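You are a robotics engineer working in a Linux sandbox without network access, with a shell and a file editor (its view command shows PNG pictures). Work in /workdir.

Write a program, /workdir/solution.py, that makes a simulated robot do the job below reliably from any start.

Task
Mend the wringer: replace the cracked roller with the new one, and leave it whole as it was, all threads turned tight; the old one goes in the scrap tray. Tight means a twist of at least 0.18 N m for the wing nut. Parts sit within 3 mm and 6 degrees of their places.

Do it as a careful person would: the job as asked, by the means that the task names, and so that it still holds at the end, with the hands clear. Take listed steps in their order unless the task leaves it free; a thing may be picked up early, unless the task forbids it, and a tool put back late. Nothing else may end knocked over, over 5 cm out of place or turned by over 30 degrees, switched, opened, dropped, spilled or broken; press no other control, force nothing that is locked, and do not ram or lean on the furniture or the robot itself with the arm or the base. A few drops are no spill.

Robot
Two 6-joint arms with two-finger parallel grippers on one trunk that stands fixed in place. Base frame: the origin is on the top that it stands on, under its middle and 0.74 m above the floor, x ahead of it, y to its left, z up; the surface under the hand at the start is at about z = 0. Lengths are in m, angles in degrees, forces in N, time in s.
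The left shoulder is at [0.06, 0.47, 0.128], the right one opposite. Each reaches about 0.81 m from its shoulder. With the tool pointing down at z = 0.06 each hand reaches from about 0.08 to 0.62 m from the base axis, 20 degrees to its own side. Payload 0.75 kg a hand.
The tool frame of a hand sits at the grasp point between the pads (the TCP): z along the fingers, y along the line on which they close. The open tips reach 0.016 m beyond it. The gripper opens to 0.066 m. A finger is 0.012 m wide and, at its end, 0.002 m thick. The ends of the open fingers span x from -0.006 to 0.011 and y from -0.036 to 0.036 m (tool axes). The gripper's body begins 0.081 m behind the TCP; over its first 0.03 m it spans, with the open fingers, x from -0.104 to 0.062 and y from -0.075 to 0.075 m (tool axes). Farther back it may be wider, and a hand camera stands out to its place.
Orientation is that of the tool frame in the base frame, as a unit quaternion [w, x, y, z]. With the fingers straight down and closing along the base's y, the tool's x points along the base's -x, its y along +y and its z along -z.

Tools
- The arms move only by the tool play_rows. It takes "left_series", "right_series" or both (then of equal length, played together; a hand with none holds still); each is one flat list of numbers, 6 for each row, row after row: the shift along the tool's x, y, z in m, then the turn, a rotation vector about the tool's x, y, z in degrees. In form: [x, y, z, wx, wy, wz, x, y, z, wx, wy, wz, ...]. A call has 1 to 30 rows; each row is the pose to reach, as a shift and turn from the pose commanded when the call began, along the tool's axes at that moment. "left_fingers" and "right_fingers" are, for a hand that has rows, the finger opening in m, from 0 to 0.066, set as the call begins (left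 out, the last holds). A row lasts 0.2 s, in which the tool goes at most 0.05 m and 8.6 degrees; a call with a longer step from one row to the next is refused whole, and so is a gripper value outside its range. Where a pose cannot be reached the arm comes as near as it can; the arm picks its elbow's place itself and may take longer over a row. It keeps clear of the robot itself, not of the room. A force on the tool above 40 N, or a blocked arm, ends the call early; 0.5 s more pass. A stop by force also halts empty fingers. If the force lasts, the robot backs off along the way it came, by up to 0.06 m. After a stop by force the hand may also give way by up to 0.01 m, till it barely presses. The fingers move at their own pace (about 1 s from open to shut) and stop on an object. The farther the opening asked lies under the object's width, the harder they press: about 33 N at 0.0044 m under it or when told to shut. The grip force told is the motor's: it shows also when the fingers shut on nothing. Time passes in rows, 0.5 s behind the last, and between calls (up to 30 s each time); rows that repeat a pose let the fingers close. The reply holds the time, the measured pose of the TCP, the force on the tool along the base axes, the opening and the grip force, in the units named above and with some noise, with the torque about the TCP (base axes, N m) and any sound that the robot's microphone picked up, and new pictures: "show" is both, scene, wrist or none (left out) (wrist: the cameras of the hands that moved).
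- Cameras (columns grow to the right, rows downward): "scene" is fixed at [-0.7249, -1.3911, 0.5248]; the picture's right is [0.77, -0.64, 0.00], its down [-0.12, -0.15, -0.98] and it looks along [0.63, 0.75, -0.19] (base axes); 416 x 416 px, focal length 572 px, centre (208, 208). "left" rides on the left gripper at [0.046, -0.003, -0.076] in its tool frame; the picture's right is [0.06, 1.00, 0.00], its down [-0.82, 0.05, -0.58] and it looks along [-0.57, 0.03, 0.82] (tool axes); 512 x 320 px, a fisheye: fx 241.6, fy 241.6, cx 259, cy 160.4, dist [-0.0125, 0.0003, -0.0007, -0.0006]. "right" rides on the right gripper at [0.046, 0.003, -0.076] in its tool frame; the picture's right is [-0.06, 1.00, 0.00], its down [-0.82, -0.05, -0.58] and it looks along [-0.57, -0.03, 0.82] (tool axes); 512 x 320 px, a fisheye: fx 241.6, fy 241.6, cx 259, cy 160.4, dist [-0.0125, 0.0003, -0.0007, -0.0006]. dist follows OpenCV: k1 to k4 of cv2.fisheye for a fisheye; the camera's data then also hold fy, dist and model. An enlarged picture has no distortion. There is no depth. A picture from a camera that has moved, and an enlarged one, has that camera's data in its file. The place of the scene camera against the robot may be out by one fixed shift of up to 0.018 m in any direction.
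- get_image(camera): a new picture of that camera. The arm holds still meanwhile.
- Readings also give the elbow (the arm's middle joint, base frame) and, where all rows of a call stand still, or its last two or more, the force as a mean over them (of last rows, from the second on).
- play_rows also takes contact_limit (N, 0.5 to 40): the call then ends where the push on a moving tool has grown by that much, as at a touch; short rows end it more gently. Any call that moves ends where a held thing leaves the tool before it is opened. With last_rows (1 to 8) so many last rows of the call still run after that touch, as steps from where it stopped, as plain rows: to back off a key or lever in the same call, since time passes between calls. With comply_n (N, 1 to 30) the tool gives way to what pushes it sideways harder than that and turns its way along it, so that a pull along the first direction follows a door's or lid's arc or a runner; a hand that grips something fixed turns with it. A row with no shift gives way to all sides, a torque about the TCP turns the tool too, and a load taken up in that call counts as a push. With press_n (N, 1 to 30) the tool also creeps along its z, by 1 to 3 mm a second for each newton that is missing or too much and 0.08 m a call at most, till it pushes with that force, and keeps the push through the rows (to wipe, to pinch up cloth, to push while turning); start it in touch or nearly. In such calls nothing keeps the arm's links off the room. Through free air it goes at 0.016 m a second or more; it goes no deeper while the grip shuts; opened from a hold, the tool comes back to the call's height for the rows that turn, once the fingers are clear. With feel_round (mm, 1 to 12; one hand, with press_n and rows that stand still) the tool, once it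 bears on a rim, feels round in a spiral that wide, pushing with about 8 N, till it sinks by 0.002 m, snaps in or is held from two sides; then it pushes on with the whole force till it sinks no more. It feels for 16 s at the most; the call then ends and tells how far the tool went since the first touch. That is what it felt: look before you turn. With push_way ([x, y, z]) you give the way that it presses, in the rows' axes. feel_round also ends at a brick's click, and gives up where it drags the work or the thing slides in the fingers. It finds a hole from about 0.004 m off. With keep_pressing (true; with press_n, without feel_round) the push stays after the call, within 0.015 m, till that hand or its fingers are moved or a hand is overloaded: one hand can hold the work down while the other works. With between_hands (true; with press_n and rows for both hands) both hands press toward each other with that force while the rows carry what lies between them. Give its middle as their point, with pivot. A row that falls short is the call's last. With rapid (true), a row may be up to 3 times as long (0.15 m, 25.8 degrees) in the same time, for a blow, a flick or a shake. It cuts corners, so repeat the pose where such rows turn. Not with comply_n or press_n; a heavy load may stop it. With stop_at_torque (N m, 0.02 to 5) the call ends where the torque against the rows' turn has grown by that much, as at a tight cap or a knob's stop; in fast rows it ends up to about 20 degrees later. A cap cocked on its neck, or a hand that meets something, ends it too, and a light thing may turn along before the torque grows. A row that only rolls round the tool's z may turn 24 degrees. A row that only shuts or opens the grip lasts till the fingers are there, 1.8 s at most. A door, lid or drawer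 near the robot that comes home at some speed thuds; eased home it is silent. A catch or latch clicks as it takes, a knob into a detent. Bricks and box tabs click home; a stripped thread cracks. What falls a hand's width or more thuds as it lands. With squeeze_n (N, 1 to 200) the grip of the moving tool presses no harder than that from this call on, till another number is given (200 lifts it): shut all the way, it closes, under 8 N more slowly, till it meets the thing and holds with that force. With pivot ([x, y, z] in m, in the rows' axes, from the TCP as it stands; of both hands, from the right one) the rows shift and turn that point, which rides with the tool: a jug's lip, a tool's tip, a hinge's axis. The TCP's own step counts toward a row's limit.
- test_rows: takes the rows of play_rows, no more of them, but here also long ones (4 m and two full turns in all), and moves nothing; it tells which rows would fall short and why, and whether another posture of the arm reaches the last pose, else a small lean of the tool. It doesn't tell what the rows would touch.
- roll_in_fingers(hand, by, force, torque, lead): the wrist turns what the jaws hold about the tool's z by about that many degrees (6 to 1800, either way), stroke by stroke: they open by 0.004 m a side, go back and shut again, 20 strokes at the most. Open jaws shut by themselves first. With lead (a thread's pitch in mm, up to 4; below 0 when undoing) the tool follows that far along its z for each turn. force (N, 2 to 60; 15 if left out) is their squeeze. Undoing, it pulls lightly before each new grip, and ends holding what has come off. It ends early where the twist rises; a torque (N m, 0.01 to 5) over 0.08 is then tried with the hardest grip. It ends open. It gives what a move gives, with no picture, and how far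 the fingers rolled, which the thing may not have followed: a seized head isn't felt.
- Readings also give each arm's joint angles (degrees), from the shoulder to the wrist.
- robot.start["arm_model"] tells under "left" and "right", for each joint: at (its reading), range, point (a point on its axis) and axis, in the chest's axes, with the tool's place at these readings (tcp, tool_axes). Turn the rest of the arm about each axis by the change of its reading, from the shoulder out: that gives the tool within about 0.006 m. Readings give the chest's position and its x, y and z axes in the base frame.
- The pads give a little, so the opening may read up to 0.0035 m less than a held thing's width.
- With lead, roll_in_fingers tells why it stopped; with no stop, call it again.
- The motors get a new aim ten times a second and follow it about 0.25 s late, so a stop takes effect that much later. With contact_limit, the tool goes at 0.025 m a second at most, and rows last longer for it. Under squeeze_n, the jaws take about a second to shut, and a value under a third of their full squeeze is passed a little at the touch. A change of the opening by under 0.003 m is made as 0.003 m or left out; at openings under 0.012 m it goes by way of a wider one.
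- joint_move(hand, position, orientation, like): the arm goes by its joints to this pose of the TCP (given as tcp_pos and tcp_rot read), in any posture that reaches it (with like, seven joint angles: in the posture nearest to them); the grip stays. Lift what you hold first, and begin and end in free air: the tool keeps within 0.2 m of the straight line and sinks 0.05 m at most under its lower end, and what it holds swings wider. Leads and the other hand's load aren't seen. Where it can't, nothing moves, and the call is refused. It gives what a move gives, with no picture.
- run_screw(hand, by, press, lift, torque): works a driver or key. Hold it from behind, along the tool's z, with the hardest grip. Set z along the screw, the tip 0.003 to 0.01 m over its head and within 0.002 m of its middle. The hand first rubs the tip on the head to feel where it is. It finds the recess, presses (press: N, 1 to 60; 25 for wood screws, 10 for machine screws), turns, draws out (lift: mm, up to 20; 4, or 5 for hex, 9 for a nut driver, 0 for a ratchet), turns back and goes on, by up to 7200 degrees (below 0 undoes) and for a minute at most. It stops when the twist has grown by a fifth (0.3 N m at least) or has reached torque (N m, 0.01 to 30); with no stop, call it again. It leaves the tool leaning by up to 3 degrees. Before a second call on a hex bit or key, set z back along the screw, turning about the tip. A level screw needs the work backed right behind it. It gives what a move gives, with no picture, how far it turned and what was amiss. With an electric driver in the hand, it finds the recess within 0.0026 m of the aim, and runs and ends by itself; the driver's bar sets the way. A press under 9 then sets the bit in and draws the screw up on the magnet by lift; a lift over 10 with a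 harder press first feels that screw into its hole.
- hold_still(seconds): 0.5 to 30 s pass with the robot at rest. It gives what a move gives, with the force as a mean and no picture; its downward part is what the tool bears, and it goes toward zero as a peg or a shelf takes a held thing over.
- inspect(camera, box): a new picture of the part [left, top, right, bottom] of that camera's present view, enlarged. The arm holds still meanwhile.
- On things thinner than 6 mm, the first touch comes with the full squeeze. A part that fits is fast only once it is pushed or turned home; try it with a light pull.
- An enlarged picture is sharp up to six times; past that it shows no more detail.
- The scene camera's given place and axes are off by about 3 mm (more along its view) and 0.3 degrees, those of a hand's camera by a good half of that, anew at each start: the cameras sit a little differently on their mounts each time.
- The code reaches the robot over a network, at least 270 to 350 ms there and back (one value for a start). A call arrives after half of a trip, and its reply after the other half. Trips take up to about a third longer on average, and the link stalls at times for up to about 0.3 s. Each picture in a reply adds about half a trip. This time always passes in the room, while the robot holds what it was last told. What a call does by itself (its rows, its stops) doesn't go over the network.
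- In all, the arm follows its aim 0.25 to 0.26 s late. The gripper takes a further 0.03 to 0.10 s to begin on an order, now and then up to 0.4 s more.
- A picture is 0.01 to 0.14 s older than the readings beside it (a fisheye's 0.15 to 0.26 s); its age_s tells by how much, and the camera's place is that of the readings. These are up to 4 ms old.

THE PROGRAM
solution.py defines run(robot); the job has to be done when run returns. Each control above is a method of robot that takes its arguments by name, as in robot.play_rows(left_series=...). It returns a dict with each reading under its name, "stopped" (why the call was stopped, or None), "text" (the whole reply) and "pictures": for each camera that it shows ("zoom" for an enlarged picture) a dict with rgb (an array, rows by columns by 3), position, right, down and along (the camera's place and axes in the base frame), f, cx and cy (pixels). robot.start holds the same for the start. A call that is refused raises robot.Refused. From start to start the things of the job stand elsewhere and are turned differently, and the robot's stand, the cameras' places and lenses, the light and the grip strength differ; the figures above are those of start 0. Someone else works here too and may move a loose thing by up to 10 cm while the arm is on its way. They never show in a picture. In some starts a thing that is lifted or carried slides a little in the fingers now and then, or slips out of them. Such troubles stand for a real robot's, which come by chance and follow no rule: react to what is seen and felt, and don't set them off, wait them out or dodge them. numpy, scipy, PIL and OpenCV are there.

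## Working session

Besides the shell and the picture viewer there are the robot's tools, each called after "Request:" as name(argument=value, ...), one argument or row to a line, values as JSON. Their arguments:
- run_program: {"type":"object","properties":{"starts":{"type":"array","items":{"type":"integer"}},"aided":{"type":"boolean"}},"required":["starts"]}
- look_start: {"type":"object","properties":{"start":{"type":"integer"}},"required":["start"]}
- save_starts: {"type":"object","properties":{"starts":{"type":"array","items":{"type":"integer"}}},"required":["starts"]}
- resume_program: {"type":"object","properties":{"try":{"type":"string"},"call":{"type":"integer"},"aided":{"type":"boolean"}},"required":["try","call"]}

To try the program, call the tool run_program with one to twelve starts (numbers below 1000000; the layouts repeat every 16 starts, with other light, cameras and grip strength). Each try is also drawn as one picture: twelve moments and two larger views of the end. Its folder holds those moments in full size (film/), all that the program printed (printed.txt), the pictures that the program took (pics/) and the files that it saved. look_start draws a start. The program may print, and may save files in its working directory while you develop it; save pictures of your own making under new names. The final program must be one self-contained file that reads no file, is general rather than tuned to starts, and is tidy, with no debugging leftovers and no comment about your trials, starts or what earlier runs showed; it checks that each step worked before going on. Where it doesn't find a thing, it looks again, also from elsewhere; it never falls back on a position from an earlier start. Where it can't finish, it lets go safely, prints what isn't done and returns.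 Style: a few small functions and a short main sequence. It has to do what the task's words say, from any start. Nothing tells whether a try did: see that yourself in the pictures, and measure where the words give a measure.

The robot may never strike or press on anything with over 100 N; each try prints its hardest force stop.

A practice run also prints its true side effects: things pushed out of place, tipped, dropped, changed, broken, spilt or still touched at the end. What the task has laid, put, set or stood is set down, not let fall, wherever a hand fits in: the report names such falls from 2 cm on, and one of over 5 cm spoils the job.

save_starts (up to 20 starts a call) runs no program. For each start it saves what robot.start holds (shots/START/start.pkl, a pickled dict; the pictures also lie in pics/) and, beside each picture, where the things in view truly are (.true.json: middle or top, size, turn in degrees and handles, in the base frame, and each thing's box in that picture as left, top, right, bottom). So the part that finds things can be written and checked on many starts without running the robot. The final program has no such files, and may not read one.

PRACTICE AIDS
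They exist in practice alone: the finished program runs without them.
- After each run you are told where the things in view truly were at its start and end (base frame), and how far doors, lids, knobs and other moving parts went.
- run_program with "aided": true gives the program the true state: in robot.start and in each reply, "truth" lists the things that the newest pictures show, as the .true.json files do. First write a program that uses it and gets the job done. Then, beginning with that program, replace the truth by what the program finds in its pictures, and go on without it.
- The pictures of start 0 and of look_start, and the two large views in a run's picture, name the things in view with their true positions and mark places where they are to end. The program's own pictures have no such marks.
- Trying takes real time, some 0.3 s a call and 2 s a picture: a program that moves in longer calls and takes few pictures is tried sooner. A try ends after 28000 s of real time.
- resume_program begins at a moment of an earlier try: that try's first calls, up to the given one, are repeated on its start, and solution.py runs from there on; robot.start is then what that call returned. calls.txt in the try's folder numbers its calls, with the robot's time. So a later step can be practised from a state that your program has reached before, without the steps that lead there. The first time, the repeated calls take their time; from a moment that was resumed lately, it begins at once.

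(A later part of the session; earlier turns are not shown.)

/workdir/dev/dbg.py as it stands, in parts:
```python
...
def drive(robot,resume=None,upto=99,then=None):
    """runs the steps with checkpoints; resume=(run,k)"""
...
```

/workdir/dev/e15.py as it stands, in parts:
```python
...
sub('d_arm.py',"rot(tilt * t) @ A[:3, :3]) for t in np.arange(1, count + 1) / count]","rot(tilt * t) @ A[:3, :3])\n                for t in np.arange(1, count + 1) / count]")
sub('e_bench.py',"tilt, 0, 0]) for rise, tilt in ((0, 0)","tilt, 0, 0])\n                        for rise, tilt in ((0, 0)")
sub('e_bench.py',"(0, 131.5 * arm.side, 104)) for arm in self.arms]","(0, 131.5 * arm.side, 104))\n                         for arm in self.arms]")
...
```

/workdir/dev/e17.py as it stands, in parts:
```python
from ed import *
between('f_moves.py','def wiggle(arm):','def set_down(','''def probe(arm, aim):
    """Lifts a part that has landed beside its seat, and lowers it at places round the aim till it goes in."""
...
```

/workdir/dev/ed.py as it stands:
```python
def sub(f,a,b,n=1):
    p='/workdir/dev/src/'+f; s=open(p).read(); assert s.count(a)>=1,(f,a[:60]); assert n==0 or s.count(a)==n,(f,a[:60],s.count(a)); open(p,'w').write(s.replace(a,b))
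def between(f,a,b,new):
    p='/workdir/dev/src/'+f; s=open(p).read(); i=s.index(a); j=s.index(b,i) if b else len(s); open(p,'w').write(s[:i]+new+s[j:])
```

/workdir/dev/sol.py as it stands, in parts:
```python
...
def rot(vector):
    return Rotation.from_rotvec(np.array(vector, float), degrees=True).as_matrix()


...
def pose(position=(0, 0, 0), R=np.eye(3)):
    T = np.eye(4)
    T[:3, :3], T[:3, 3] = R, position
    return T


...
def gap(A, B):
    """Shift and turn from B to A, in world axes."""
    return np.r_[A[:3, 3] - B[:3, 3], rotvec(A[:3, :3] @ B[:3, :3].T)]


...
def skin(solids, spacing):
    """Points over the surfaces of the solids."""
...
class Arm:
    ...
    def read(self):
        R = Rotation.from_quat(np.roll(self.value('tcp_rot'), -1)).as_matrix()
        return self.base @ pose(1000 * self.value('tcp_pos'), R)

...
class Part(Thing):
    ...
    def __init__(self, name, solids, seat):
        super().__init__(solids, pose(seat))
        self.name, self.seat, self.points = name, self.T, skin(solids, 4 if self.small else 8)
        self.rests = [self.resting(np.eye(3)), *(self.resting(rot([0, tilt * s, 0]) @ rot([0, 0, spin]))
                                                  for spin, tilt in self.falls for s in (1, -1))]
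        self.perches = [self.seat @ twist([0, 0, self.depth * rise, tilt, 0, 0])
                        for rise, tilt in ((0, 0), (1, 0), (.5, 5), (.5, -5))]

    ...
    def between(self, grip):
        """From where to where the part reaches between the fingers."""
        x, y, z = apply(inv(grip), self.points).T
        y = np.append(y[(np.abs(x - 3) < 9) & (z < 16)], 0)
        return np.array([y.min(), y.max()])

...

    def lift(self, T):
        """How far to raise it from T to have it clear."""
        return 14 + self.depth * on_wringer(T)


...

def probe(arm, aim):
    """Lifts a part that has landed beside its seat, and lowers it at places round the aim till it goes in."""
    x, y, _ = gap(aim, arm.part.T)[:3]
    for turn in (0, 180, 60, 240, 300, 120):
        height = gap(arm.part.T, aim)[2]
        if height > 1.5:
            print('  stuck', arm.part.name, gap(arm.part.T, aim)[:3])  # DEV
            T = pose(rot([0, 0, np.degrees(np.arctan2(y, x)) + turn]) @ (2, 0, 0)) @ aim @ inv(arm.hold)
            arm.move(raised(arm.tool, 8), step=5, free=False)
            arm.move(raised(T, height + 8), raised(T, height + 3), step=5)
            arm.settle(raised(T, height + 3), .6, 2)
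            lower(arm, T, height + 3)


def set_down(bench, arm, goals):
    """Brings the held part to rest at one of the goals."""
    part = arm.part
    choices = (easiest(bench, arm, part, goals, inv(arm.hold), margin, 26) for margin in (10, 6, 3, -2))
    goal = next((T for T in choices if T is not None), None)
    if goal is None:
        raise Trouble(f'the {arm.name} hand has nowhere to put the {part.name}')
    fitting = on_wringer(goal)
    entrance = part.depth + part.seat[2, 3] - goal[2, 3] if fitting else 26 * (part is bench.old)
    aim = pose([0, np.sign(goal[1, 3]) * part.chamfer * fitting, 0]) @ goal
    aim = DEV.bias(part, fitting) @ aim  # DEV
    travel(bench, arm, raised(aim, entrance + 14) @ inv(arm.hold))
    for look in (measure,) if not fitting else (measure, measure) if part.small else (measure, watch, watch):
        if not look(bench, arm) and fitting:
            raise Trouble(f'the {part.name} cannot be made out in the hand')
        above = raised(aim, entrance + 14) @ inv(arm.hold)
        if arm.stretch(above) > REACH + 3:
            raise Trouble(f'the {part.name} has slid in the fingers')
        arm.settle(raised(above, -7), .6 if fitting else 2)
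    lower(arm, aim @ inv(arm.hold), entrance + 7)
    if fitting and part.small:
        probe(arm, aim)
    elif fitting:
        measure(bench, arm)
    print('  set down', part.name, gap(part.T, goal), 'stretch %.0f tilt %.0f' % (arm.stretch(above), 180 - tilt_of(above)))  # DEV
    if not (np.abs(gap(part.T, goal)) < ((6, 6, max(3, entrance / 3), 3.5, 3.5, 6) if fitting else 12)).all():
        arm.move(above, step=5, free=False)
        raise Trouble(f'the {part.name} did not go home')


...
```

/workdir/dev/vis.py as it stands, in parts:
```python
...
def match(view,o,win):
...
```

```bash
cd /workdir; awk '/^R right wing nut peck \[3/{s=1} s' runs/030_start100/detail.txt | grep -E "stuck|^R" | head -32 | cut -c1-120; grep -E "^     " runs/030_start100/detail.txt | grep -v try | cut -c1-330 | head -6
```

```text
R right wing nut peck [3. 0.] [ 2.31 -0.01  3.7 ] -> [ 0.54 -0.23 -0.01  0.51 -0.34  0.16] [-2.5 -2.   2.1] 16
  stuck right wing nut [0.59 0.14 4.62]
  stuck right wing nut [-1.49  0.72  4.3 ]
  stuck right wing nut [2.33 0.79 4.07]
  stuck right wing nut [-0.42 -0.72  4.09]
  stuck right wing nut [0.93 2.01 4.11]
  stuck right wing nut [-0.38  1.64  3.68]
R right wing nut peck [1.5 2.6] [2.09 2.73 4.62] -> [ 2.85  1.36  3.81  0.61 -0.43  0.02] [ 0.6 -0.2 10. ] 38
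  stuck right wing nut [0.61 0.83 4.68]
  stuck right wing nut [-0.3  -0.99  4.58]
  stuck right wing nut [2.09 2.47 4.37]
R right wing nut peck [-1.5  2.6] [-0.89  3.43  4.68] -> [-0.19 -0.2   0.58  0.39 -0.54 -0.04] [ 1.  -1.2  9.1] 20
  stuck right wing nut [1.14 1.05 4.56]
  stuck right wing nut [-0.7  -0.12  4.17]
  stuck right wing nut [2.86 2.61 4.24]
  stuck right wing nut [ 1.01 -0.73  3.98]
  stuck right wing nut [2.45 1.97 4.24]
  stuck right wing nut [-0.92  1.49  3.61]
R right wing nut peck [-3.  0.] [-1.86  1.05  4.56] -> [-0.13 -0.13  0.22  0.53 -0.42 -0.04] [-0.8 -2.8  2.8] 36
R right wing nut peck [-1.5 -2.6] [ 0.17 -0.22  0.71] -> [ 0.17 -0.22  0.71  0.98 -0.56 -0.  ] [1.8 2.3 7.6] 4
  stuck right wing nut [1.51 1.45 4.37]
  stuck right wing nut [-0.01  0.47  4.18]
  stuck right wing nut [2.96 2.43 4.09]
  stuck right wing nut [ 0.67 -0.    3.81]
  stuck right wing nut [0.06 2.47 3.74]
R right wing nut peck [ 1.5 -2.6] [ 3.01 -1.15  4.37] -> [-0.12 -0.33  0.49  0.59 -0.53  0.03] [-0.8 -0.9  4. ] 30
R right wing nut feel [3. 0.] [3.59 1.01 4.57] -> [ 0.06  0.43  0.47  0.79 -1.43 -0.97] [ 0.4  0.2 -0.2] 5
R right wing nut feel [1.5 2.6] [2.21 4.42 4.62] -> [13.14 -2.63  1.1   1.92 -1.47  0.09] [3.6 3.9 8.2] 5
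R right wing nut feel [-1.5  2.6] [-0.43  4.41  4.52] -> [ 0.41 -0.41  1.49  1.89 -1.22  0.94] [-1.2 -1.6 -2.3] 5
R right wing nut feel [-3.  0.] [-1.65  1.45  4.02] -> [-3.32 14.49 -6.88  2.27 -0.88  0.48] [ 0.1 -2.2 -1.6] 5
R right wing nut feel [-1.5 -2.6] [-0.03 -0.21 -0.25] -> [-0.03 -0.21 -0.25  0.8  -0.4   0.04] [2.9 3.  7.2] 4
R right wing nut feel [ 1.5 -2.6] [ 2.28 -1.75  4.36] -> [-0.17  0.26  0.11 -0.1  -0.92 -0.7 ] [-2.6  0.  -3.1] 5
     clock: 1891.4 left_tcp_pos: [0.2621, 0.1561, 0.1968] left_tcp_rot: [-0.002, -0.37, 0.929, -0.018] left_contact_force: [0.5, -0.5, 0.5] left_mean force: [1.5, -1.36, 6.86] left_wrist_torque: [0.18, 0.19, -0.05] left_grip_width: 0.0172 left_grasp_force: 33.3 left_joint angles: [56.9, 1.6, 0.0, 94.1, 0.7, 82.4, 100.2] left_elb
     clock: 1925.2 left_tcp_pos: [0.2622, 0.1561, 0.1968] left_tcp_rot: [-0.005, -0.336, 0.942, -0.011] left_contact_force: [0.4, -0.1, -1.2] left_mean force: [1.19, -0.98, 7.11] left_wrist_torque: [0.15, 0.12, -0.06] left_grip_width: 0.0168 left_grasp_force: 33.2 left_joint angles: [56.7, 2.2, 0.0, 93.3, 1.0, 83.4, 95.9] left_e
     clock: 1958.7 left_tcp_pos: [0.2631, 0.156, 0.196] left_tcp_rot: [-0.016, -0.3, 0.954, -0.009] left_contact_force: [-13.3, 7.5, 9.8] left_mean force: [0.48, 0.34, 7.05] left_wrist_torque: [0.09, 0.07, 0.06] left_grip_width: 0.016 left_grasp_force: 33.2 left_joint angles: [56.0, 2.8, 0.0, 92.8, 2.1, 84.0, 90.7] left_elbow: [
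     clock: 1992.0 left_tcp_pos: [0.2632, 0.1566, 0.1968] left_tcp_rot: [-0.005, -0.308, 0.951, -0.009] left_contact_force: [1.0, -0.8, 0.4] left_mean force: [-2.09, 1.51, 6.93] left_wrist_torque: [0.17, 0.09, 0.04] left_grip_width: 0.016 left_grasp_force: 32.6 left_joint angles: [56.6, 2.4, 0.0, 93.1, 0.9, 83.7, 92.3] left_elbo
     clock: 2024.9 left_tcp_pos: [0.2533, 0.1444, 0.1955] left_tcp_rot: [-0.006, -0.312, 0.95, -0.013] left_contact_force: [0.5, -0.6, -0.5] left_mean force: [0.14, -0.02, 6.78] left_wrist_torque: [0.0, -0.05, -0.01] left_grip_width: 0.016 left_grasp_force: 32.7 left_joint angles: [58.8, 3.1, 0.0, 92.5, 1.0, 83.1, 95.0] left_elb
     clock: 2058.2 left_tcp_pos: [0.2524, 0.1456, 0.1943] left_tcp_rot: [-0.004, -0.312, 0.95, -0.018] left_contact_force: [0.2, -0.7, -0.4] left_mean force: [0.22, -0.13, 6.89] left_wrist_torque: [0.01, -0.05, 0.0] left_grip_width: 0.016 left_grasp_force: 33.0 left_joint angles: [58.8, 2.4, 0.0, 93.6, 1.0, 82.1, 94.9] left_elbo
```

```bash
cd /workdir; grep -E "set down left wing|^the " runs/028_start85/detail.txt | tail -32 | cut -c1-90 | sed 's/  */ /g' | paste - - | cut -c1-150
cat > dev/t46.py <<'E'
import numpy as np
from itertools import product
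spots=np.array(list(product(np.arange(-4,4.1,.25),repeat=2)))
def nxt(M,pv,k,w):
    odds,drift=-(spots**2).sum(1)/pv,np.zeros(2)
    for s,l in M:
        odds+=np.log(1-k*np.exp(-((spots-l)**2).sum(1)/w)); drift+=np.clip(l-s,-2,2)/(len(M)+1)
    return spots[odds.argmax()]-drift
rng=np.random.default_rng(0)
def rv(r): a=rng.uniform(0,6.283); return r*np.array([np.cos(a),np.sin(a)])
for name,f in [('none',lambda M:np.zeros(2))]+[(str(p),lambda M,p=p:nxt(M,*p)) for p in ((6,.7,4),(4,.7,4),(4,.8,3),(8,.8,4),(4,.6,3))]:
    out=[]
    for e in (0,1,2,3):
        N=[]
        for _ in range(300):
            c,d,M=rv(e),rv(1.1),[]
            while len(M)<40:
                s=f(M); l=s+d+rng.normal(0,.6,2)
                if np.linalg.norm(l-c-rng.normal(0,.4,2))<1.5: break
                M.append((s,l))
            N.append(len(M)+1)
        out.append('e%d %.1f >18:%.0f%%'%(e,np.mean(N),100*np.mean(np.array(N)>18)))
    print(name,out)
E
python3 dev/t46.py
```

```text
 set down left wing nut [ 0.06 -0.24 2.76 -0.47 -0.26 -0.03] stretch 532 tilt 0	the thread did not take the left wing nut
 set down left wing nut [ 0.67 -0.81 3.29 -0.82 -0.56 0.1 ] stretch 532 tilt 0	the left wing nut did not go home
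 set down left wing nut [-0.09 -0.61 2.67 -0.65 -0.34 -0.09] stretch 532 tilt 0	the thread did not take the left wing nut
 set down left wing nut [ 1.38 -1.24 0.22 -0.29 -0.18 0.11] stretch 284 tilt 0	 set down left wing nut [ 0.33 -0.72 3.6 -0.54 -0.53 0.09] stretch 532 
the left wing nut did not go home	 set down left wing nut [ 0.36 -0.42 3.2 -0.75 -0.49 0.01] stretch 533 tilt 0
the left wing nut did not go home	 set down left wing nut [ 0.68 -0.72 3.33 -0.88 -0.52 0.07] stretch 532 tilt 0
the left wing nut did not go home	 set down left wing nut [ 1.5 -0.03 0.43 -0.3 -0.24 0.18] stretch 285 tilt 0
 set down left wing nut [ 0. -0.99 2.93 -0.63 -0.46 -0.03] stretch 532 tilt 1	the thread did not take the left wing nut
 set down left wing nut [ 0.2 -0.86 2.67 -0.65 -0.31 0.07] stretch 532 tilt 1	the thread did not take the left wing nut
 set down left wing nut [ 0.35 -0.49 3.13 -0.55 -0.29 -0.03] stretch 532 tilt 1	the left wing nut did not go home
 set down left wing nut [ 1.25 -0.74 -2.65 -0.27 -0.03 0.27] stretch 286 tilt 1	 set down left wing nut [ 0.86 -0.72 3.05 -0.64 -0.51 0.1 ] stretch 53
the left wing nut did not go home	 set down left wing nut [ 0.32 -0.29 3.09 -0.53 -0.4 -0.04] stretch 532 tilt 0
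the left wing nut did not go home	 set down left wing nut [ 0.44 -0.92 2.47 -0.45 -0.4 -0.04] stretch 533 tilt 0
the thread did not take the left wing nut	 set down left wing nut [ 0.49 -0.4 0.51 -0.12 -0.01 0.16] stretch 285 tilt 0
 set down left wing nut [ 0.71 -0.5 3.09 -0.36 -0.32 0.12] stretch 533 tilt 1	the left wing nut did not go home
 set down left wing nut [-0.72 0.96 -0.78 -0.13 -0.09 0.06] stretch 534 tilt 1	the right wing nut did not go home
none ['e0 1.7 >18:0%', 'e1 3.1 >18:1%', 'e2 12.9 >18:27%', 'e3 27.0 >18:63%']
(6, 0.7, 4) ['e0 1.6 >18:0%', 'e1 2.0 >18:0%', 'e2 3.5 >18:0%', 'e3 7.3 >18:2%']
(4, 0.7, 4) ['e0 1.7 >18:0%', 'e1 1.8 >18:0%', 'e2 3.4 >18:0%', 'e3 8.1 >18:1%']
(4, 0.8, 3) ['e0 1.7 >18:0%', 'e1 1.9 >18:0%', 'e2 3.3 >18:0%', 'e3 7.9 >18:3%']
(8, 0.8, 4) ['e0 2.0 >18:1%', 'e1 2.5 >18:1%', 'e2 4.0 >18:2%', 'e3 6.6 >18:2%']
(4, 0.6, 3) ['e0 1.5 >18:0%', 'e1 1.8 >18:0%', 'e2 3.6 >18:0%', 'e3 8.7 >18:3%']
```

```bash
cd /workdir/dev; cat > e18.py <<'E'
from ed import *
between('f_moves.py','def probe(arm, aim):','def set_down(','')
sub('f_moves.py','''    aim = pose([0, np.sign(goal[1, 3]) * part.chamfer * fitting, 0]) @ goal
    aim = DEV.bias(part, fitting) @ aim  # DEV
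''','''    goal = DEV.bias(part, fitting) @ goal  # DEV
    aim = part.mouth(goal) if fitting else goal
    fitting and part.small and print('  aim', part.name, gap(aim, goal)[:2])  # DEV
''')
sub('f_moves.py','''        probe(arm, aim)
''','''        part.landings.append((aim[:2, 3], part.T[:2, 3].copy()))
''')
sub('e_bench.py','''        self.name, self.seat, self.points = name, self.T, skin(solids, 4 if self.small else 8)
''','''        self.name, self.seat, self.points, self.landings = name, self.T, skin(solids, 4 if self.small else 8), []
''')
sub('e_bench.py','''    def lift(self, T):
''','''    def mouth(self, T):
        """T, shifted to where the part is likeliest to go in after the earlier landings that have missed."""
        shifts = np.array(list(product(np.linspace(-4, 4, 33), repeat=2)))
        spots = shifts + T[:2, 3] + (0, np.sign(T[1, 3]) * self.chamfer)
        odds, drift = -(shifts ** 2).sum(1) / 5, 0
        for aim, landing in self.landings:
            odds += np.log(1 - .7 * np.exp(-((spots - landing) ** 2).sum(1) / 4))
            drift += np.clip(landing - aim, -2, 2) / (len(self.landings) + 1)
        return pose((*spots[odds.argmax()] - drift, T[2, 3]), T[:3, :3])

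    def lift(self, T):
''')
E
python3 e18.py && python3 build.py && cp sol.py old/sol30.py && sed -n '/^def set_down/,/^def back_off/p' sol.py && (timeout 500 python3 mock.py q 3 2>&1 | tail -3 | cut -c1-200)
cd ..; cat > solution.py <<'E'
import sys; sys.path.insert(0,'/workdir/dev')
from dbg import *
import random
def run(robot):
    rng=random.Random(str(robot.start['left_tcp_pos'])); B={}
    def bias(part,fitting):
        if not (fitting and part.small): return np.eye(4)
        if part.name not in B:
            B[part.name]=rot([0,0,rng.uniform(0,360)])@(2,0,0) if 'nut' in part.name else np.array([rng.uniform(-1,1),-np.sign(part.seat[1,3])*rng.choice([1.8,1.8,-1.5]),0])
            print('  bias',part.name,B[part.name])
        return pose(B[part.name])
    DEV.bias=bias
    drive(robot)
E
```

```text
def set_down(bench, arm, goals):
    """Brings the held part to rest at one of the goals."""
    part = arm.part
    choices = (easiest(bench, arm, part, goals, inv(arm.hold), margin, 26) for margin in (10, 6, 3, -2))
    goal = next((T for T in choices if T is not None), None)
    if goal is None:
        raise Trouble(f'the {arm.name} hand has nowhere to put the {part.name}')
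    fitting = on_wringer(goal)
    entrance = part.depth + part.seat[2, 3] - goal[2, 3] if fitting else 26 * (part is bench.old)
    goal = DEV.bias(part, fitting) @ goal  # DEV
    aim = part.mouth(goal) if fitting else goal
    fitting and part.small and print('  aim', part.name, gap(aim, goal)[:2])  # DEV
    travel(bench, arm, raised(aim, entrance + 14) @ inv(arm.hold))
    for look in (measure,) if not fitting else (measure, measure) if part.small else (measure, watch, watch):
        if not look(bench, arm) and fitting:
            raise Trouble(f'the {part.name} cannot be made out in the hand')
        above = raised(aim, entrance + 14) @ inv(arm.hold)
        if arm.stretch(above) > REACH + 3:
            raise Trouble(f'the {part.name} has slid in the fingers')
        arm.settle(raised(above, -7), .6 if fitting else 2)
    lower(arm, aim @ inv(arm.hold), entrance + 7)
    if fitting and part.small:
        part.landings.append((aim[:2, 3], part.T[:2, 3].copy()))
    elif fitting:
        measure(bench, arm)
    print('  set down', part.name, gap(part.T, goal), 'stretch %.0f tilt %.0f' % (arm.stretch(above), 180 - tilt_of(above)))  # DEV
    if not (np.abs(gap(part.T, goal)) < ((6, 6, max(3, entrance / 3), 3.5, 3.5, 6) if fitting else 12)).all():
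        arm.move(above, step=5, free=False)
        raise Trouble(f'the {part.name} did not go home')


def back_off(arm, opening):
===== 3 32s robot 806 s
```

Request:
run_program(
  starts=[98,100,101,103,107,109,110,111],
  aided=true,
)

```text
start 98: the program ran to its end; ended at 1961 s after 971 calls; force stops 0; side effects: none; picture: runs/031_start98/film.png
truly, at the start (base frame, m): new roller middle [0.285, 0.117, 0.028], turned -135.0 degrees; pressure bar middle [0.31, -0.11, 0.165], turned -90.0 degrees; sprung bearing middle [0.31, 0.021, 0.13], turned -90.0 degrees; wing nut middle [0.31, 0.05, 0.184], turned -90.0 degrees; wing nut middle [0.31, -0.27, 0.184], turned -90.0 degrees; cracked roller middle [0.31, -0.11, 0.102], turned -90.0 degrees; scrap top [0.36, -0.44, 0.004], turned -90.0 degrees; wringer handwheel middle [0.31, -0.14, 0.057], turned to 0.0 degrees (shut 0.0, open 360.0); wringer leaflet middle [0.535, -0.097, 0.133], turned -84.0 degrees; scrap tray middle [0.36, -0.44, 0.015], turned -90.0 degrees; roller cradle middle [0.317, 0.201, 0.021], turned 6.0 degrees
truly, at the end (base frame, m): new roller middle [0.309, -0.109, 0.102], turned -90.0 degrees; pressure bar middle [0.311, -0.109, 0.165], turned -90.0 degrees; sprung bearing middle [0.31, 0.022, 0.13], turned -90.0 degrees; wing nut middle [0.31, 0.05, 0.184], turned 40.0 degrees; wing nut middle [0.31, -0.27, 0.184], turned -54.0 degrees; cracked roller middle [0.364, -0.439, 0.027], turned -180.0 degrees; scrap top [0.36, -0.44, 0.004], turned -90.0 degrees; scrap tray middle [0.36, -0.44, 0.015], turned -90.0 degrees; wringer handwheel middle [0.31, -0.14, 0.057], turned to 0.0 degrees (shut 0.0, open 360.0); roller cradle middle [0.317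, 0.201, 0.021], turned 6.0 degrees; wringer leaflet middle [0.535, -0.097, 0.133], turned -84.0 degrees
truly, parts that move: wringer handwheel turns from 0 (shut) to 360 (open) degrees: 0 at the start, 0 to 0 on the way, 0 at the end
reached step 14 calls 971 real 1860 s cpu 134
the right bearing did not go home @ 507 | the left wing nut did not go home @ 592 | the thread did not take the left wing nut @ 610 | the thread did not take the left wing nut @ 626 | the right wing nut did not go home @ 801 | the right wing nut did not go home @ 815 | the right wing nut did not go home @ 829

start 100: the program ran to its end; ended at 2042 s after 1005 calls; force stops 0; side effects: none; picture: runs/031_start100/film.png
truly, at the start (base frame, m): new roller middle [0.14, 0.133, 0.023], turned 45.0 degrees; pressure bar middle [0.26, -0.01, 0.165], turned -90.0 degrees; sprung bearing middle [0.26, -0.142, 0.13], turned -90.0 degrees; wing nut middle [0.26, 0.15, 0.184], turned -90.0 degrees; wing nut middle [0.26, -0.17, 0.184], turned -90.0 degrees; cracked roller middle [0.26, -0.01, 0.102], turned -90.0 degrees; scrap top [0.31, -0.34, 0.004], turned -90.0 degrees; wringer handwheel middle [0.26, -0.04, 0.057], turned to 0.0 degrees (shut 0.0, open 360.0); wringer leaflet middle [0.508, 0.092, 0.133], turned -79.0 degrees; scrap tray middle [0.31, -0.34, 0.015], turned -90.0 degrees; roller cradle middle [0.195, 0.255, 0.021], turned 15.0 degrees
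truly, at the end (base frame, m): new roller middle [0.26, -0.01, 0.102], turned -90.0 degrees; pressure bar middle [0.261, -0.009, 0.165], turned -90.0 degrees; sprung bearing middle [0.26, 0.122, 0.13], turned -90.0 degrees; sprung bearing middle [0.26, -0.141, 0.13], turned -91.0 degrees; wing nut middle [0.26, 0.15, 0.184], turned -138.0 degrees; wing nut middle [0.26, -0.17, 0.184], turned 151.0 degrees; cracked roller middle [0.316, -0.338, 0.027], turned 0.0 degrees; scrap top [0.311, -0.339, 0.004], turned -90.0 degrees; scrap tray middle [0.311, -0.339, 0.015], turned -90.0 degrees; roller cradle middle [0.195, 0.255, 0.021], turned 15.0 degrees; wringer handwheel middle [0.26, -0.04, 0.057], turned to 0.0 degrees (shut 0.0, open 360.0); wringer leaflet middle [0.508, 0.092, 0.133], turned -79.0 degrees
truly, parts that move: wringer handwheel turns from 0 (shut) to 360 (open) degrees: 0 at the start, 0 to 0 on the way, 0 at the end
reached step 14 calls 1005 real 1945 s cpu 148
the right wing nut did not go home @ 754 | the right wing nut did not go home @ 769 | the right wing nut did not go home @ 784 | the right wing nut did not go home @ 823 | the right wing nut did not go home @ 835 | the right wing nut did not go home @ 845 | the right wing nut did not go home @ 883

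start 101: the program ran to its end; ended at 1914 s after 938 calls; force stops 0; side effects: none; picture: runs/031_start101/film.png
truly, at the start (base frame, m): new roller middle [0.396, 0.15, 0.028], turned -86.0 degrees; pressure bar middle [0.31, -0.06, 0.165], turned -90.0 degrees; sprung bearing middle [0.31, 0.071, 0.13], turned -90.0 degrees; sprung bearing middle [0.31, -0.192, 0.13], turned -90.0 degrees; wing nut middle [0.31, 0.1, 0.184], turned -90.0 degrees; wing nut middle [0.31, -0.22, 0.184], turned -90.0 degrees; cracked roller middle [0.31, -0.06, 0.102], turned -90.0 degrees; scrap top [0.36, -0.39, 0.004], turned -90.0 degrees; wringer handwheel middle [0.31, -0.09, 0.057], turned to 0.0 degrees (shut 0.0, open 360.0); wringer leaflet middle [0.53, -0.088, 0.133], turned -85.0 degrees; roller cradle middle [0.35, 0.24, 0.021], turned 0.0 degrees; scrap tray middle [0.36, -0.39, 0.015], turned -90.0 degrees
truly, at the end (base frame, m): new roller middle [0.31, -0.06, 0.102], turned -90.0 degrees; pressure bar middle [0.309, -0.06, 0.165], turned -90.0 degrees; sprung bearing middle [0.31, 0.072, 0.13], turned -90.0 degrees; sprung bearing middle [0.31, -0.191, 0.13], turned -89.0 degrees; wing nut middle [0.31, 0.1, 0.184], turned -141.0 degrees; wing nut middle [0.31, -0.22, 0.184], turned 115.0 degrees; cracked roller middle [0.364, -0.389, 0.027], turned -180.0 degrees; scrap top [0.36, -0.39, 0.004], turned -90.0 degrees; scrap tray middle [0.36, -0.39, 0.015], turned -90.0 degrees; roller cradle middle [0.351, 0.24, 0.021], turned 0.0 degrees; wringer handwheel middle [0.31, -0.09, 0.057], turned to 0.0 degrees (shut 0.0, open 360.0); wringer leaflet middle [0.531, -0.088, 0.133], turned -85.0 degrees
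truly, parts that move: wringer handwheel turns from 0 (shut) to 360 (open) degrees: 0 at the start, 0 to 0 on the way, 0 at the end
reached step 14 calls 938 real 1808 s cpu 145
the left wing nut did not go home @ 574 | the left wing nut did not go home @ 586 | the left wing nut did not go home @ 599 | the left wing nut is not where it was @ 616 | the left wing nut did not go home @ 648 | the left wing nut did not go home @ 660 | the left wing nut did not go home @ 671

start 103: the program ran to its end; ended at 2290 s after 1133 calls; force stops 0; side effects: none; picture: runs/031_start103/film.png
truly, at the start (base frame, m): new roller middle [0.154, 0.143, 0.023], turned 25.0 degrees; pressure bar middle [0.31, -0.06, 0.165], turned -90.0 degrees; wing nut middle [0.31, 0.1, 0.184], turned -90.0 degrees; wing nut middle [0.31, -0.22, 0.184], turned -90.0 degrees; cracked roller middle [0.31, -0.06, 0.102], turned -90.0 degrees; scrap top [0.36, -0.39, 0.004], turned -90.0 degrees; wringer handwheel middle [0.31, -0.09, 0.057], turned to 0.0 degrees (shut 0.0, open 360.0); scrap tray middle [0.36, -0.39, 0.015], turned -90.0 degrees; roller cradle middle [0.295, 0.236, 0.021], turned -14.0 degrees; wringer leaflet middle [0.59, -0.028, 0.133], turned -95.0 degrees
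truly, at the end (base frame, m): new roller middle [0.311, -0.061, 0.102], turned -90.0 degrees; pressure bar middle [0.309, -0.06, 0.165], turned -90.0 degrees; sprung bearing middle [0.31, 0.072, 0.13], turned -89.0 degrees; sprung bearing middle [0.31, -0.192, 0.13], turned -89.0 degrees; wing nut middle [0.31, 0.1, 0.184], turned 41.0 degrees; wing nut middle [0.31, -0.22, 0.184], turned -51.0 degrees; cracked roller middle [0.361, -0.388, 0.027], turned -180.0 degrees; scrap top [0.361, -0.389, 0.004], turned -90.0 degrees; scrap tray middle [0.361, -0.389, 0.015], turned -90.0 degrees; roller cradle middle [0.295, 0.236, 0.021], turned -14.0 degrees; wringer handwheel middle [0.31, -0.09, 0.057], turned to 0.0 degrees (shut 0.0, open 360.0)
truly, parts that move: wringer handwheel turns from 0 (shut) to 360 (open) degrees: 0 at the start, 0 to 0 on the way, 0 at the end
reached step 14 calls 1133 real 2225 s cpu 162
the right wing nut did not go home @ 880 | the right wing nut did not go home @ 893 | the right wing nut did not go home @ 932 | the right wing nut did not go home @ 943 | the right wing nut did not go home @ 954 | the right wing nut did not go home @ 996 | the right wing nut did not go home @ 1010

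start 107: the program ran to its end; ended at 2817 s after 1373 calls; force stops 0; side effects: none; picture: runs/031_start107/film.png
truly, at the start (base frame, m): new roller middle [0.226, 0.201, 0.031], turned -33.0 degrees; pressure bar middle [0.31, -0.11, 0.165], turned -90.0 degrees; sprung bearing middle [0.31, 0.021, 0.13], turned -90.0 degrees; wing nut middle [0.31, 0.05, 0.184], turned -90.0 degrees; wing nut middle [0.31, -0.27, 0.184], turned -90.0 degrees; cracked roller middle [0.31, -0.11, 0.102], turned -90.0 degrees; scrap top [0.36, -0.44, 0.004], turned -90.0 degrees; wringer handwheel middle [0.31, -0.14, 0.057], turned to 0.0 degrees (shut 0.0, open 360.0); wringer leaflet middle [0.492, -0.12, 0.133], turned -91.0 degrees; roller cradle middle [0.28, 0.219, 0.021], turned 11.0 degrees; scrap tray middle [0.36, -0.44, 0.015], turned -90.0 degrees
truly, at the end (base frame, m): new roller middle [0.31, -0.11, 0.102], turned -90.0 degrees; pressure bar middle [0.309, -0.111, 0.165], turned -90.0 degrees; sprung bearing middle [0.31, 0.022, 0.13], turned -90.0 degrees; sprung bearing middle [0.31, -0.242, 0.13], turned -87.0 degrees; wing nut middle [0.31, 0.05, 0.184], turned -154.0 degrees; wing nut middle [0.31, -0.27, 0.184], turned 123.0 degrees; cracked roller middle [0.364, -0.439, 0.027], turned 180.0 degrees; scrap top [0.36, -0.44, 0.004], turned -90.0 degrees; scrap tray middle [0.36, -0.44, 0.015], turned -90.0 degrees; roller cradle middle [0.28, 0.22, 0.021], turned 10.0 degrees; wringer handwheel middle [0.31, -0.14, 0.057], turned to 0.0 degrees (shut 0.0, open 360.0); wringer leaflet middle [0.492, -0.12, 0.133], turned -91.0 degrees
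truly, parts that move: wringer handwheel turns from 0 (shut) to 360 (open) degrees: 0 at the start, 0 to 0 on the way, 0 at the end
reached step 14 calls 1373 real 2901 s cpu 251
the left wing nut did not go home @ 1007 | the left wing nut did not go home @ 1022 | the thread did not take the left wing nut @ 1040 | the left wing nut did not go home @ 1082 | the left wing nut did not go home @ 1097 | the right wing nut did not go home @ 1238 | the right wing nut did not go home @ 1253

start 109: the program ran to its end; ended at 1693 s after 839 calls; force stops 0; side effects: none; picture: runs/031_start109/film.png
truly, at the start (base frame, m): new roller middle [0.268, 0.16, 0.023], turned 4.0 degrees; pressure bar middle [0.31, -0.06, 0.165], turned -90.0 degrees; sprung bearing middle [0.31, 0.071, 0.13], turned -90.0 degrees; sprung bearing middle [0.31, -0.192, 0.13], turned -90.0 degrees; wing nut middle [0.31, 0.1, 0.184], turned -90.0 degrees; wing nut middle [0.31, -0.22, 0.184], turned -90.0 degrees; cracked roller middle [0.31, -0.06, 0.102], turned -90.0 degrees; scrap top [0.36, -0.39, 0.004], turned -90.0 degrees; wringer handwheel middle [0.31, -0.09, 0.057], turned to 0.0 degrees (shut 0.0, open 360.0); wringer leaflet middle [0.528, -0.101, 0.133], turned -95.0 degrees; roller cradle middle [0.336, 0.234, 0.021], turned -7.0 degrees; scrap tray middle [0.36, -0.39, 0.015], turned -90.0 degrees
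truly, at the end (base frame, m): new roller middle [0.311, -0.061, 0.102], turned -90.0 degrees; pressure bar middle [0.309, -0.059, 0.165], turned -90.0 degrees; sprung bearing middle [0.309, 0.072, 0.13], turned -90.0 degrees; sprung bearing middle [0.31, -0.191, 0.13], turned -90.0 degrees; wing nut middle [0.31, 0.1, 0.184], turned 43.0 degrees; wing nut middle [0.31, -0.22, 0.184], turned 135.0 degrees; cracked roller middle [0.362, -0.389, 0.027], turned -179.0 degrees; scrap top [0.361, -0.39, 0.004], turned -90.0 degrees; scrap tray middle [0.361, -0.39, 0.015], turned -90.0 degrees; roller cradle middle [0.336, 0.234, 0.021], turned -7.0 degrees; wringer handwheel middle [0.31, -0.09, 0.057], turned to 0.0 degrees (shut 0.0, open 360.0); wringer leaflet middle [0.528, -0.101, 0.133], turned -95.0 degrees
truly, parts that move: wringer handwheel turns from 0 (shut) to 360 (open) degrees: 0 at the start, 0 to 0 on the way, 0 at the end
reached step 14 calls 839 real 1570 s cpu 103
the left bearing did not go home @ 466 | the right bearing did not go home @ 512 | the left wing nut did not go home @ 595

start 110: the program ran to its end; ended at 2084 s after 1001 calls; force stops 0; side effects: none; picture: runs/031_start110/film.png
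truly, at the start (base frame, m): new roller middle [0.2, 0.159, 0.027], turned -141.0 degrees; pressure bar middle [0.31, -0.01, 0.165], turned -90.0 degrees; sprung bearing middle [0.31, 0.122, 0.13], turned -90.0 degrees; sprung bearing middle [0.31, -0.142, 0.13], turned -90.0 degrees; wing nut middle [0.31, 0.15, 0.184], turned -90.0 degrees; wing nut middle [0.31, -0.17, 0.184], turned -90.0 degrees; cracked roller middle [0.31, -0.01, 0.102], turned -90.0 degrees; scrap top [0.36, -0.34, 0.004], turned -90.0 degrees; wringer handwheel middle [0.31, -0.04, 0.057], turned to 0.0 degrees (shut 0.0, open 360.0); scrap tray middle [0.36, -0.34, 0.015], turned -90.0 degrees; roller cradle middle [0.249, 0.254, 0.021], turned 5.0 degrees; wringer leaflet middle [0.565, -0.018, 0.133], turned -103.0 degrees
truly, at the end (base frame, m): new roller middle [0.309, -0.009, 0.102], turned 90.0 degrees; pressure bar middle [0.311, -0.009, 0.165], turned -90.0 degrees; sprung bearing middle [0.31, 0.122, 0.13], turned -90.0 degrees; sprung bearing middle [0.31, -0.142, 0.13], turned -90.0 degrees; wing nut middle [0.31, 0.15, 0.184], turned -133.0 degrees; wing nut middle [0.31, -0.17, 0.184], turned -40.0 degrees; cracked roller middle [0.364, -0.339, 0.027], turned 179.0 degrees; scrap top [0.361, -0.34, 0.004], turned -90.0 degrees; scrap tray middle [0.361, -0.34, 0.015], turned -90.0 degrees; roller cradle middle [0.249, 0.254, 0.021], turned 5.0 degrees; wringer handwheel middle [0.31, -0.04, 0.057], turned to 0.0 degrees (shut 0.0, open 360.0)
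truly, parts that move: wringer handwheel turns from 0 (shut) to 360 (open) degrees: 0 at the start, 0 to 0 on the way, 0 at the end
reached step 14 calls 1001 real 1993 s cpu 149
the left bearing did not go home @ 544 | the left bearing did not go home @ 557 | the left bearing did not go home @ 571 | the left bearing did not go home @ 609 | the left bearing did not go home @ 623 | the left wing nut did not go home @ 737 | the right wing nut did not go home @ 879

start 111: the program ran to its end; ended at 1858 s after 938 calls; force stops 0; side effects: none; picture: runs/031_start111/film.png
truly, at the start (base frame, m): new roller middle [0.137, 0.283, 0.031], turned 33.0 degrees; pressure bar middle [0.26, 0.09, 0.165], turned -90.0 degrees; sprung bearing middle [0.26, -0.042, 0.13], turned -90.0 degrees; wing nut middle [0.26, 0.25, 0.184], turned -90.0 degrees; wing nut middle [0.26, -0.07, 0.184], turned -90.0 degrees; cracked roller middle [0.26, 0.09, 0.102], turned -90.0 degrees; scrap top [0.31, -0.24, 0.004], turned -90.0 degrees; roller cradle middle [0.199, 0.312, 0.021], turned 2.0 degrees; scrap tray middle [0.31, -0.24, 0.015], turned -90.0 degrees
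truly, at the end (base frame, m): new roller middle [0.26, 0.09, 0.102], turned -90.0 degrees; pressure bar middle [0.26, 0.089, 0.165], turned -90.0 degrees; sprung bearing middle [0.26, -0.042, 0.13], turned -92.0 degrees; wing nut middle [0.26, 0.25, 0.184], turned 37.0 degrees; wing nut middle [0.26, -0.07, 0.184], turned 141.0 degrees; cracked roller middle [0.31, -0.238, 0.027], turned -180.0 degrees; scrap top [0.311, -0.239, 0.004], turned -90.0 degrees; roller cradle middle [0.198, 0.313, 0.021], turned 2.0 degrees; scrap tray middle [0.311, -0.239, 0.015], turned -90.0 degrees; wringer handwheel middle [0.26, 0.06, 0.057], turned to 0.0 degrees (shut 0.0, open 360.0); wringer leaflet middle [0.482, 0.083, 0.133], turned -91.0 degrees
truly, parts that move: wringer handwheel turns from 0 (shut) to 360 (open) degrees: 0 at the start, 0 to 0 on the way, 0 at the end
reached step 14 calls 938 real 1783 s cpu 140
the right wing nut did not go home @ 686 | the right wing nut did not go home @ 698 | the right wing nut did not go home @ 711 | the right wing nut did not go home @ 750 | the right wing nut did not go home @ 765 | the right wing nut did not go home @ 779 | the right wing nut did not go home @ 819
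```

```bash
cd /workdir; cat > dev/t47.py <<'E'
import re,sys,glob,numpy as np
for d in sorted(glob.glob('/workdir/runs/%s*'%sys.argv[1])):
    L=open(d+'/detail.txt').read().splitlines(); B={}; A={}; S={}
    for l in L:
        m=re.match(r'  (bias|aim|set down) (.*?) \[(.*?)\]',l)
        if not m: continue
        k,n,v=m.group(1),m.group(2),np.array(m.group(3).split(),float)
        if k=='bias': B[n]=v
        elif k=='aim': A[n]=v
        elif n in A:
            b=B.get(n,np.zeros(3)); S.setdefault(n,[]).append('(%.1f,%.1f>%.1f,%.1f,%.0f)'%(*(A.pop(n)+b[:2]),*(v[:3]+b)))
    for n,s in S.items():
        if len(s)>2: print(d[-8:],n,len(s),' '.join(s))
E
python3 dev/t47.py 031
```

```text
start100 right wing nut 11 (1.2,1.6>1.9,3.0,4) (0.6,0.4>1.4,1.3,5) (-0.8,0.5>0.2,0.9,5) (2.1,-0.4>2.2,1.3,4) (-0.8,2.2>-0.5,3.3,4) (1.0,-1.6>1.8,0.8,4) (-0.0,-2.0>2.0,-1.0,4) (-2.0,0.0>-0.8,1.4,5) (3.0,1.5>4.5,3.0,4) (0.4,3.2>1.4,5.0,4) (-1.1,-2.1>0.2,-0.4,1)
start101 left wing nut 7 (-1.4,-1.4>-0.9,-2.3,5) (-2.2,-0.2>-1.0,-0.9,4) (-3.5,-0.6>-3.2,-1.5,4) (-2.5,1.0>-2.6,0.3,4) (0.2,-0.2>1.0,-0.6,4) (-2.6,-2.8>-2.0,-4.2,4) (-1.2,1.6>-0.7,1.5,1)
start103 left wing nut 8 (0.7,1.9>1.0,1.1,4) (0.3,3.3>0.5,3.2,4) (-1.0,1.6>-0.6,1.0,3) (2.2,2.5>2.5,1.8,4) (-1.3,3.3>-1.5,3.4,3) (1.0,-0.0>1.2,-0.5,4) (1.7,4.0>1.8,3.5,4) (-2.0,1.7>-0.7,0.1,0)
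start103 right wing nut 9 (-0.6,-1.9>-0.3,-1.1,5) (-1.0,-3.3>-0.0,-1.8,5) (-2.3,-3.4>-1.0,-2.1,5) (-1.5,-4.8>-0.4,-3.9,5) (-3.3,-2.4>-2.2,-1.8,5) (0.8,-3.3>2.8,-2.0,5) (-2.1,-0.3>-1.3,0.6,4) (-3.3,-4.6>-2.1,-3.0,4) (0.2,-1.2>0.4,-0.2,1)
start107 left bearing 15 (-0.2,2.8>-0.2,1.0,22) (-0.2,4.2>0.1,1.2,22) (-0.3,5.1>2.1,0.6,22) (-0.8,5.2>-0.7,2.3,21) (-0.4,5.9>0.2,4.4,22) (-2.2,5.3>-1.3,3.0,22) (1.2,4.9>1.4,1.9,21) (-2.2,6.2>-1.3,3.7,21) (1.2,5.8>2.9,3.3,23) (-3.4,3.5>-1.4,1.7,22) (0.5,6.5>1.2,4.7,22) (-2.5,7.0>-1.6,3.0,22) (-2.3,7.3>-3.9,7.2,22) (-1.8,7.2>-1.1,6.0,22) (-4.1,3.9>-0.2,0.5,3)
start107 left wing nut 12 (1.3,-1.5>0.8,-1.0,3) (2.4,-2.5>1.4,-1.6,3) (3.3,-2.7>2.8,-2.4,4) (0.6,-3.5>0.2,-2.2,2) (2.8,-0.4>2.8,0.6,2) (1.8,-4.4>1.6,-4.1,2) (0.5,-0.1>0.4,-0.8,3) (4.2,-1.7>5.0,-3.6,3) (3.8,-1.2>3.6,-1.4,3) (0.5,0.8>0.7,-0.6,3) (-0.5,-3.5>-1.4,-1.8,3) (1.1,1.3>-0.4,0.4,-1)
start107 right wing nut 3 (0.8,1.8>3.2,3.2,5) (-0.5,0.9>0.0,2.0,5) (0.5,0.0>0.5,-0.6,1)
start110 left bearing 9 (-0.9,2.8>0.9,-2.1,21) (-1.8,3.8>-0.4,2.0,23) (-2.4,4.8>-2.5,3.4,22) (-0.8,5.1>-1.0,1.9,21) (-0.7,5.7>0.1,4.1,22) (0.8,4.0>2.1,-2.1,20) (0.7,4.1>2.0,0.4,22) (-2.1,6.4>-1.9,4.6,22) (-3.3,2.9>-0.1,-0.1,1)
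start111 right wing nut 8 (-0.3,2.0>-0.5,2.2,4) (0.8,1.1>1.1,1.8,4) (-1.3,0.4>-1.2,0.8,4) (-0.6,3.4>-0.9,4.0,4) (0.5,-0.4>1.2,0.8,4) (-2.6,1.8>-2.6,2.4,4) (1.1,3.2>0.3,3.5,4) (-0.3,-1.0>0.6,-0.8,1)
_start98 left wing nut 4 (1.2,1.6>1.6,1.0,3) (0.2,2.7>1.0,1.1,2) (0.5,3.8>1.7,2.8,2) (-1.1,3.2>-0.4,1.7,-1)
_start98 right wing nut 4 (1.5,1.3>2.0,1.5,5) (0.2,1.0>2.0,1.8,5) (-0.8,0.6>1.4,1.8,5) (-0.8,-0.7>0.5,0.0,1)
```

```bash
cd /workdir; awk '/^## 8/{s=1} s' runs/031_start107/detail.txt | grep -E "aim|lower|set down" | head -24 | cut -c1-110; echo; awk '/^## 8/{s=1} s' runs/031_start110/detail.txt | grep -E "aim|lower|set down" | head -14 | cut -c1-110; sed -n '/^def bearing_shape/,/^def /p;/^def frame_shape/,/^def /p' dev/sol.py
```

```text
  aim left bearing [0.  1.3]
   lower 22.9 [-0.94  0.69  0.51] [-1.5  2.9 -1.4]
   lower 15.2 [-0.19 -1.34  6.27] [ 2.4 -4.1  7.8]
  set down left bearing [-0.01 -0.48 21.52 -0.52 -0.2  -0.11] stretch 552 tilt 9
  aim left bearing [0.   2.69]
   lower 22.9 [-0.3  -0.32  0.68] [ 0.4  0.5 -1.1]
   lower 15.2 [ 0.03 -2.04  6.31] [-0.2 -0.1  1.5]
  set down left bearing [ 0.29 -0.3  21.55 -1.17 -0.3   0.11] stretch 543 tilt 12
  aim left bearing [-0.09  3.56]
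   lower 22.9 [0.9  0.03 2.89] [-2.3  2.8 -1.6]
   lower 15.2 [ 1.95 -3.41  6.85] [ 1.8 -4.4  4.7]
  set down left bearing [ 2.34 -0.93 22.12 -1.31 -0.58  0.26] stretch 528 tilt 17
   lower 0.0 [1.09 1.96 0.34] [-2.4  2.8 -1.3]
   lower -3.0 [ 2.41 -0.5   3.49] [-1.1  1.2  0.5]
   lower -5.0 [ 3.4  -2.34  5.32] [-1.3  1.6  4.6]
  set down left bearing [ 3.76 -2.84  0.32 -0.65 -0.43  0.52] stretch 353 tilt 22
  aim left bearing [-0.57  3.74]
   lower 22.9 [-0.4   0.    0.83] [ 0.1  1.5 -1.1]
   lower 15.2 [-0.22 -2.1   6.05] [ 0.9 -2.2  3.7]
  set down left bearing [-0.44  0.77 21.28 -1.05 -0.4   0.01] stretch 551 tilt 9
  aim left bearing [-0.23  4.36]
   lower 22.9 [0.15 0.36 0.32] [ 1.  -0.9  0.5]
   lower 15.2 [ 0.42 -0.95  6.28] [ 1.4 -3.6  3.7]
  set down left bearing [ 0.46  2.87 21.54 -0.63 -0.3  -0.13] stretch 540 tilt 13

  aim left bearing [0.  1.3]
   lower 22.9 [0.92 0.16 0.09] [ 0.  -0.5 -1.1]
   lower 15.2 [ 1.32 -3.93  5.82] [ 2.3 -4.6  5.2]
  set down left bearing [ 1.77 -3.59 21.03 -1.22 -0.54 -0.06] stretch 500 tilt 1
  aim left bearing [-0.89  2.3 ]
   lower 22.9 [ 1.18 -1.32 -0.26] [ 2.5 -2.3 -1. ]
   lower 15.2 [ 0.77 -1.    7.53] [-1.5  2.5  3.4]
  set down left bearing [ 0.43  0.54 22.77 -0.98 -0.66  0.07] stretch 480 tilt 7
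  aim left bearing [-1.53  3.3 ]
   lower 22.9 [-1.09  0.91 -0.11] [ 0.   0.9 -1.7]
   lower 15.2 [-0.48 -0.78  6.5 ] [ 1.4 -1.9  7.2]
  set down left bearing [-1.68  1.93 21.75 -0.77 -0.39  0.08] stretch 479 tilt 7
   lower 0.0 [-0.2  -0.6   0.39] [-0.8  1.3 -1.4]
   lower -3.0 [ 0.15 -2.39  3.13] [-0.3  2.3  1. ]
def frame_shape():
    solids = [Solid('green', [(a * (55 - c), b * (175.3 - c), z) for a in (1, -1) for b in (1, -1)
                              for c, z in ((0, 0), (0, 5.1), (1.5, 6.6))]),
              box('label', (-49.2, -32.7), (-45, 45), (6.6, 6.9)),
              lathe('cream', 1, (0, 55.3), [(-115, 21), (-113, 23.2), (113, 23.2), (115, 21)]),
              lathe('green', 1, (0, 55.3), [(-179, 43), (-181, 45), (-187.5, 45), (-189.5, 43)])]
    for s in (1, -1):
        cheek, lip = (118 * s, 142 * s), (118 * s, 121 * s)
        for f in (1, -1):
            jaws = [(cheek, [(12.5, 6.6), (46, 6.6), (26, 96.5), (12.5, 96.5)]),
                    (cheek, [(12.5, 96.5), (26, 96.5), (22, 127.5), (16.5, 127.5), (12.5, 121.5)]),
                    (lip, [(8.5, 96.5), (16.5, 96.5), (16.5, 127.5), (8.5, 119)])]
            solids += [*(prism('green', 1, span, np.multiply(corners, (f, 1))) for span, corners in jaws),
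                       lathe('steel', 2, (40 * f, 95 * s), [(6.6, 7.5), (7.6, 7.5)])]
        solids += [prism('green', 0, (-20, 20), np.multiply([(142, 6.6), (156.6, 6.6), (156.6, 127.5), (144.5, 127.5),
                                                             (142, 123.5)], (s, 1))),
                   box('green', (-12.5, 12.5), cheek, (6.6, 96.5)),
                   lathe('green', 2, (0, STUD_Y * s), [(6.6, 11.3), (127, 11.3), (157, 7.6)]),
                   lathe('steel', 2, (0, STUD_Y * s), [(157, 4), (STUD_TOP - 1.5, 4), (STUD_TOP, 2.7)])]
    return solids


def nut_shape():
def bearing_shape():
    return [box('brown', (-12, 12), (-10, 10), (0, 26)), lathe('steel', 2, (0, 0), [(26, 8.3), (50.5, 8.3)]),
            lathe('steel', 2, (0, 0), [(50.5, 9), (52, 9)])]


def roller_shape(colour):
```

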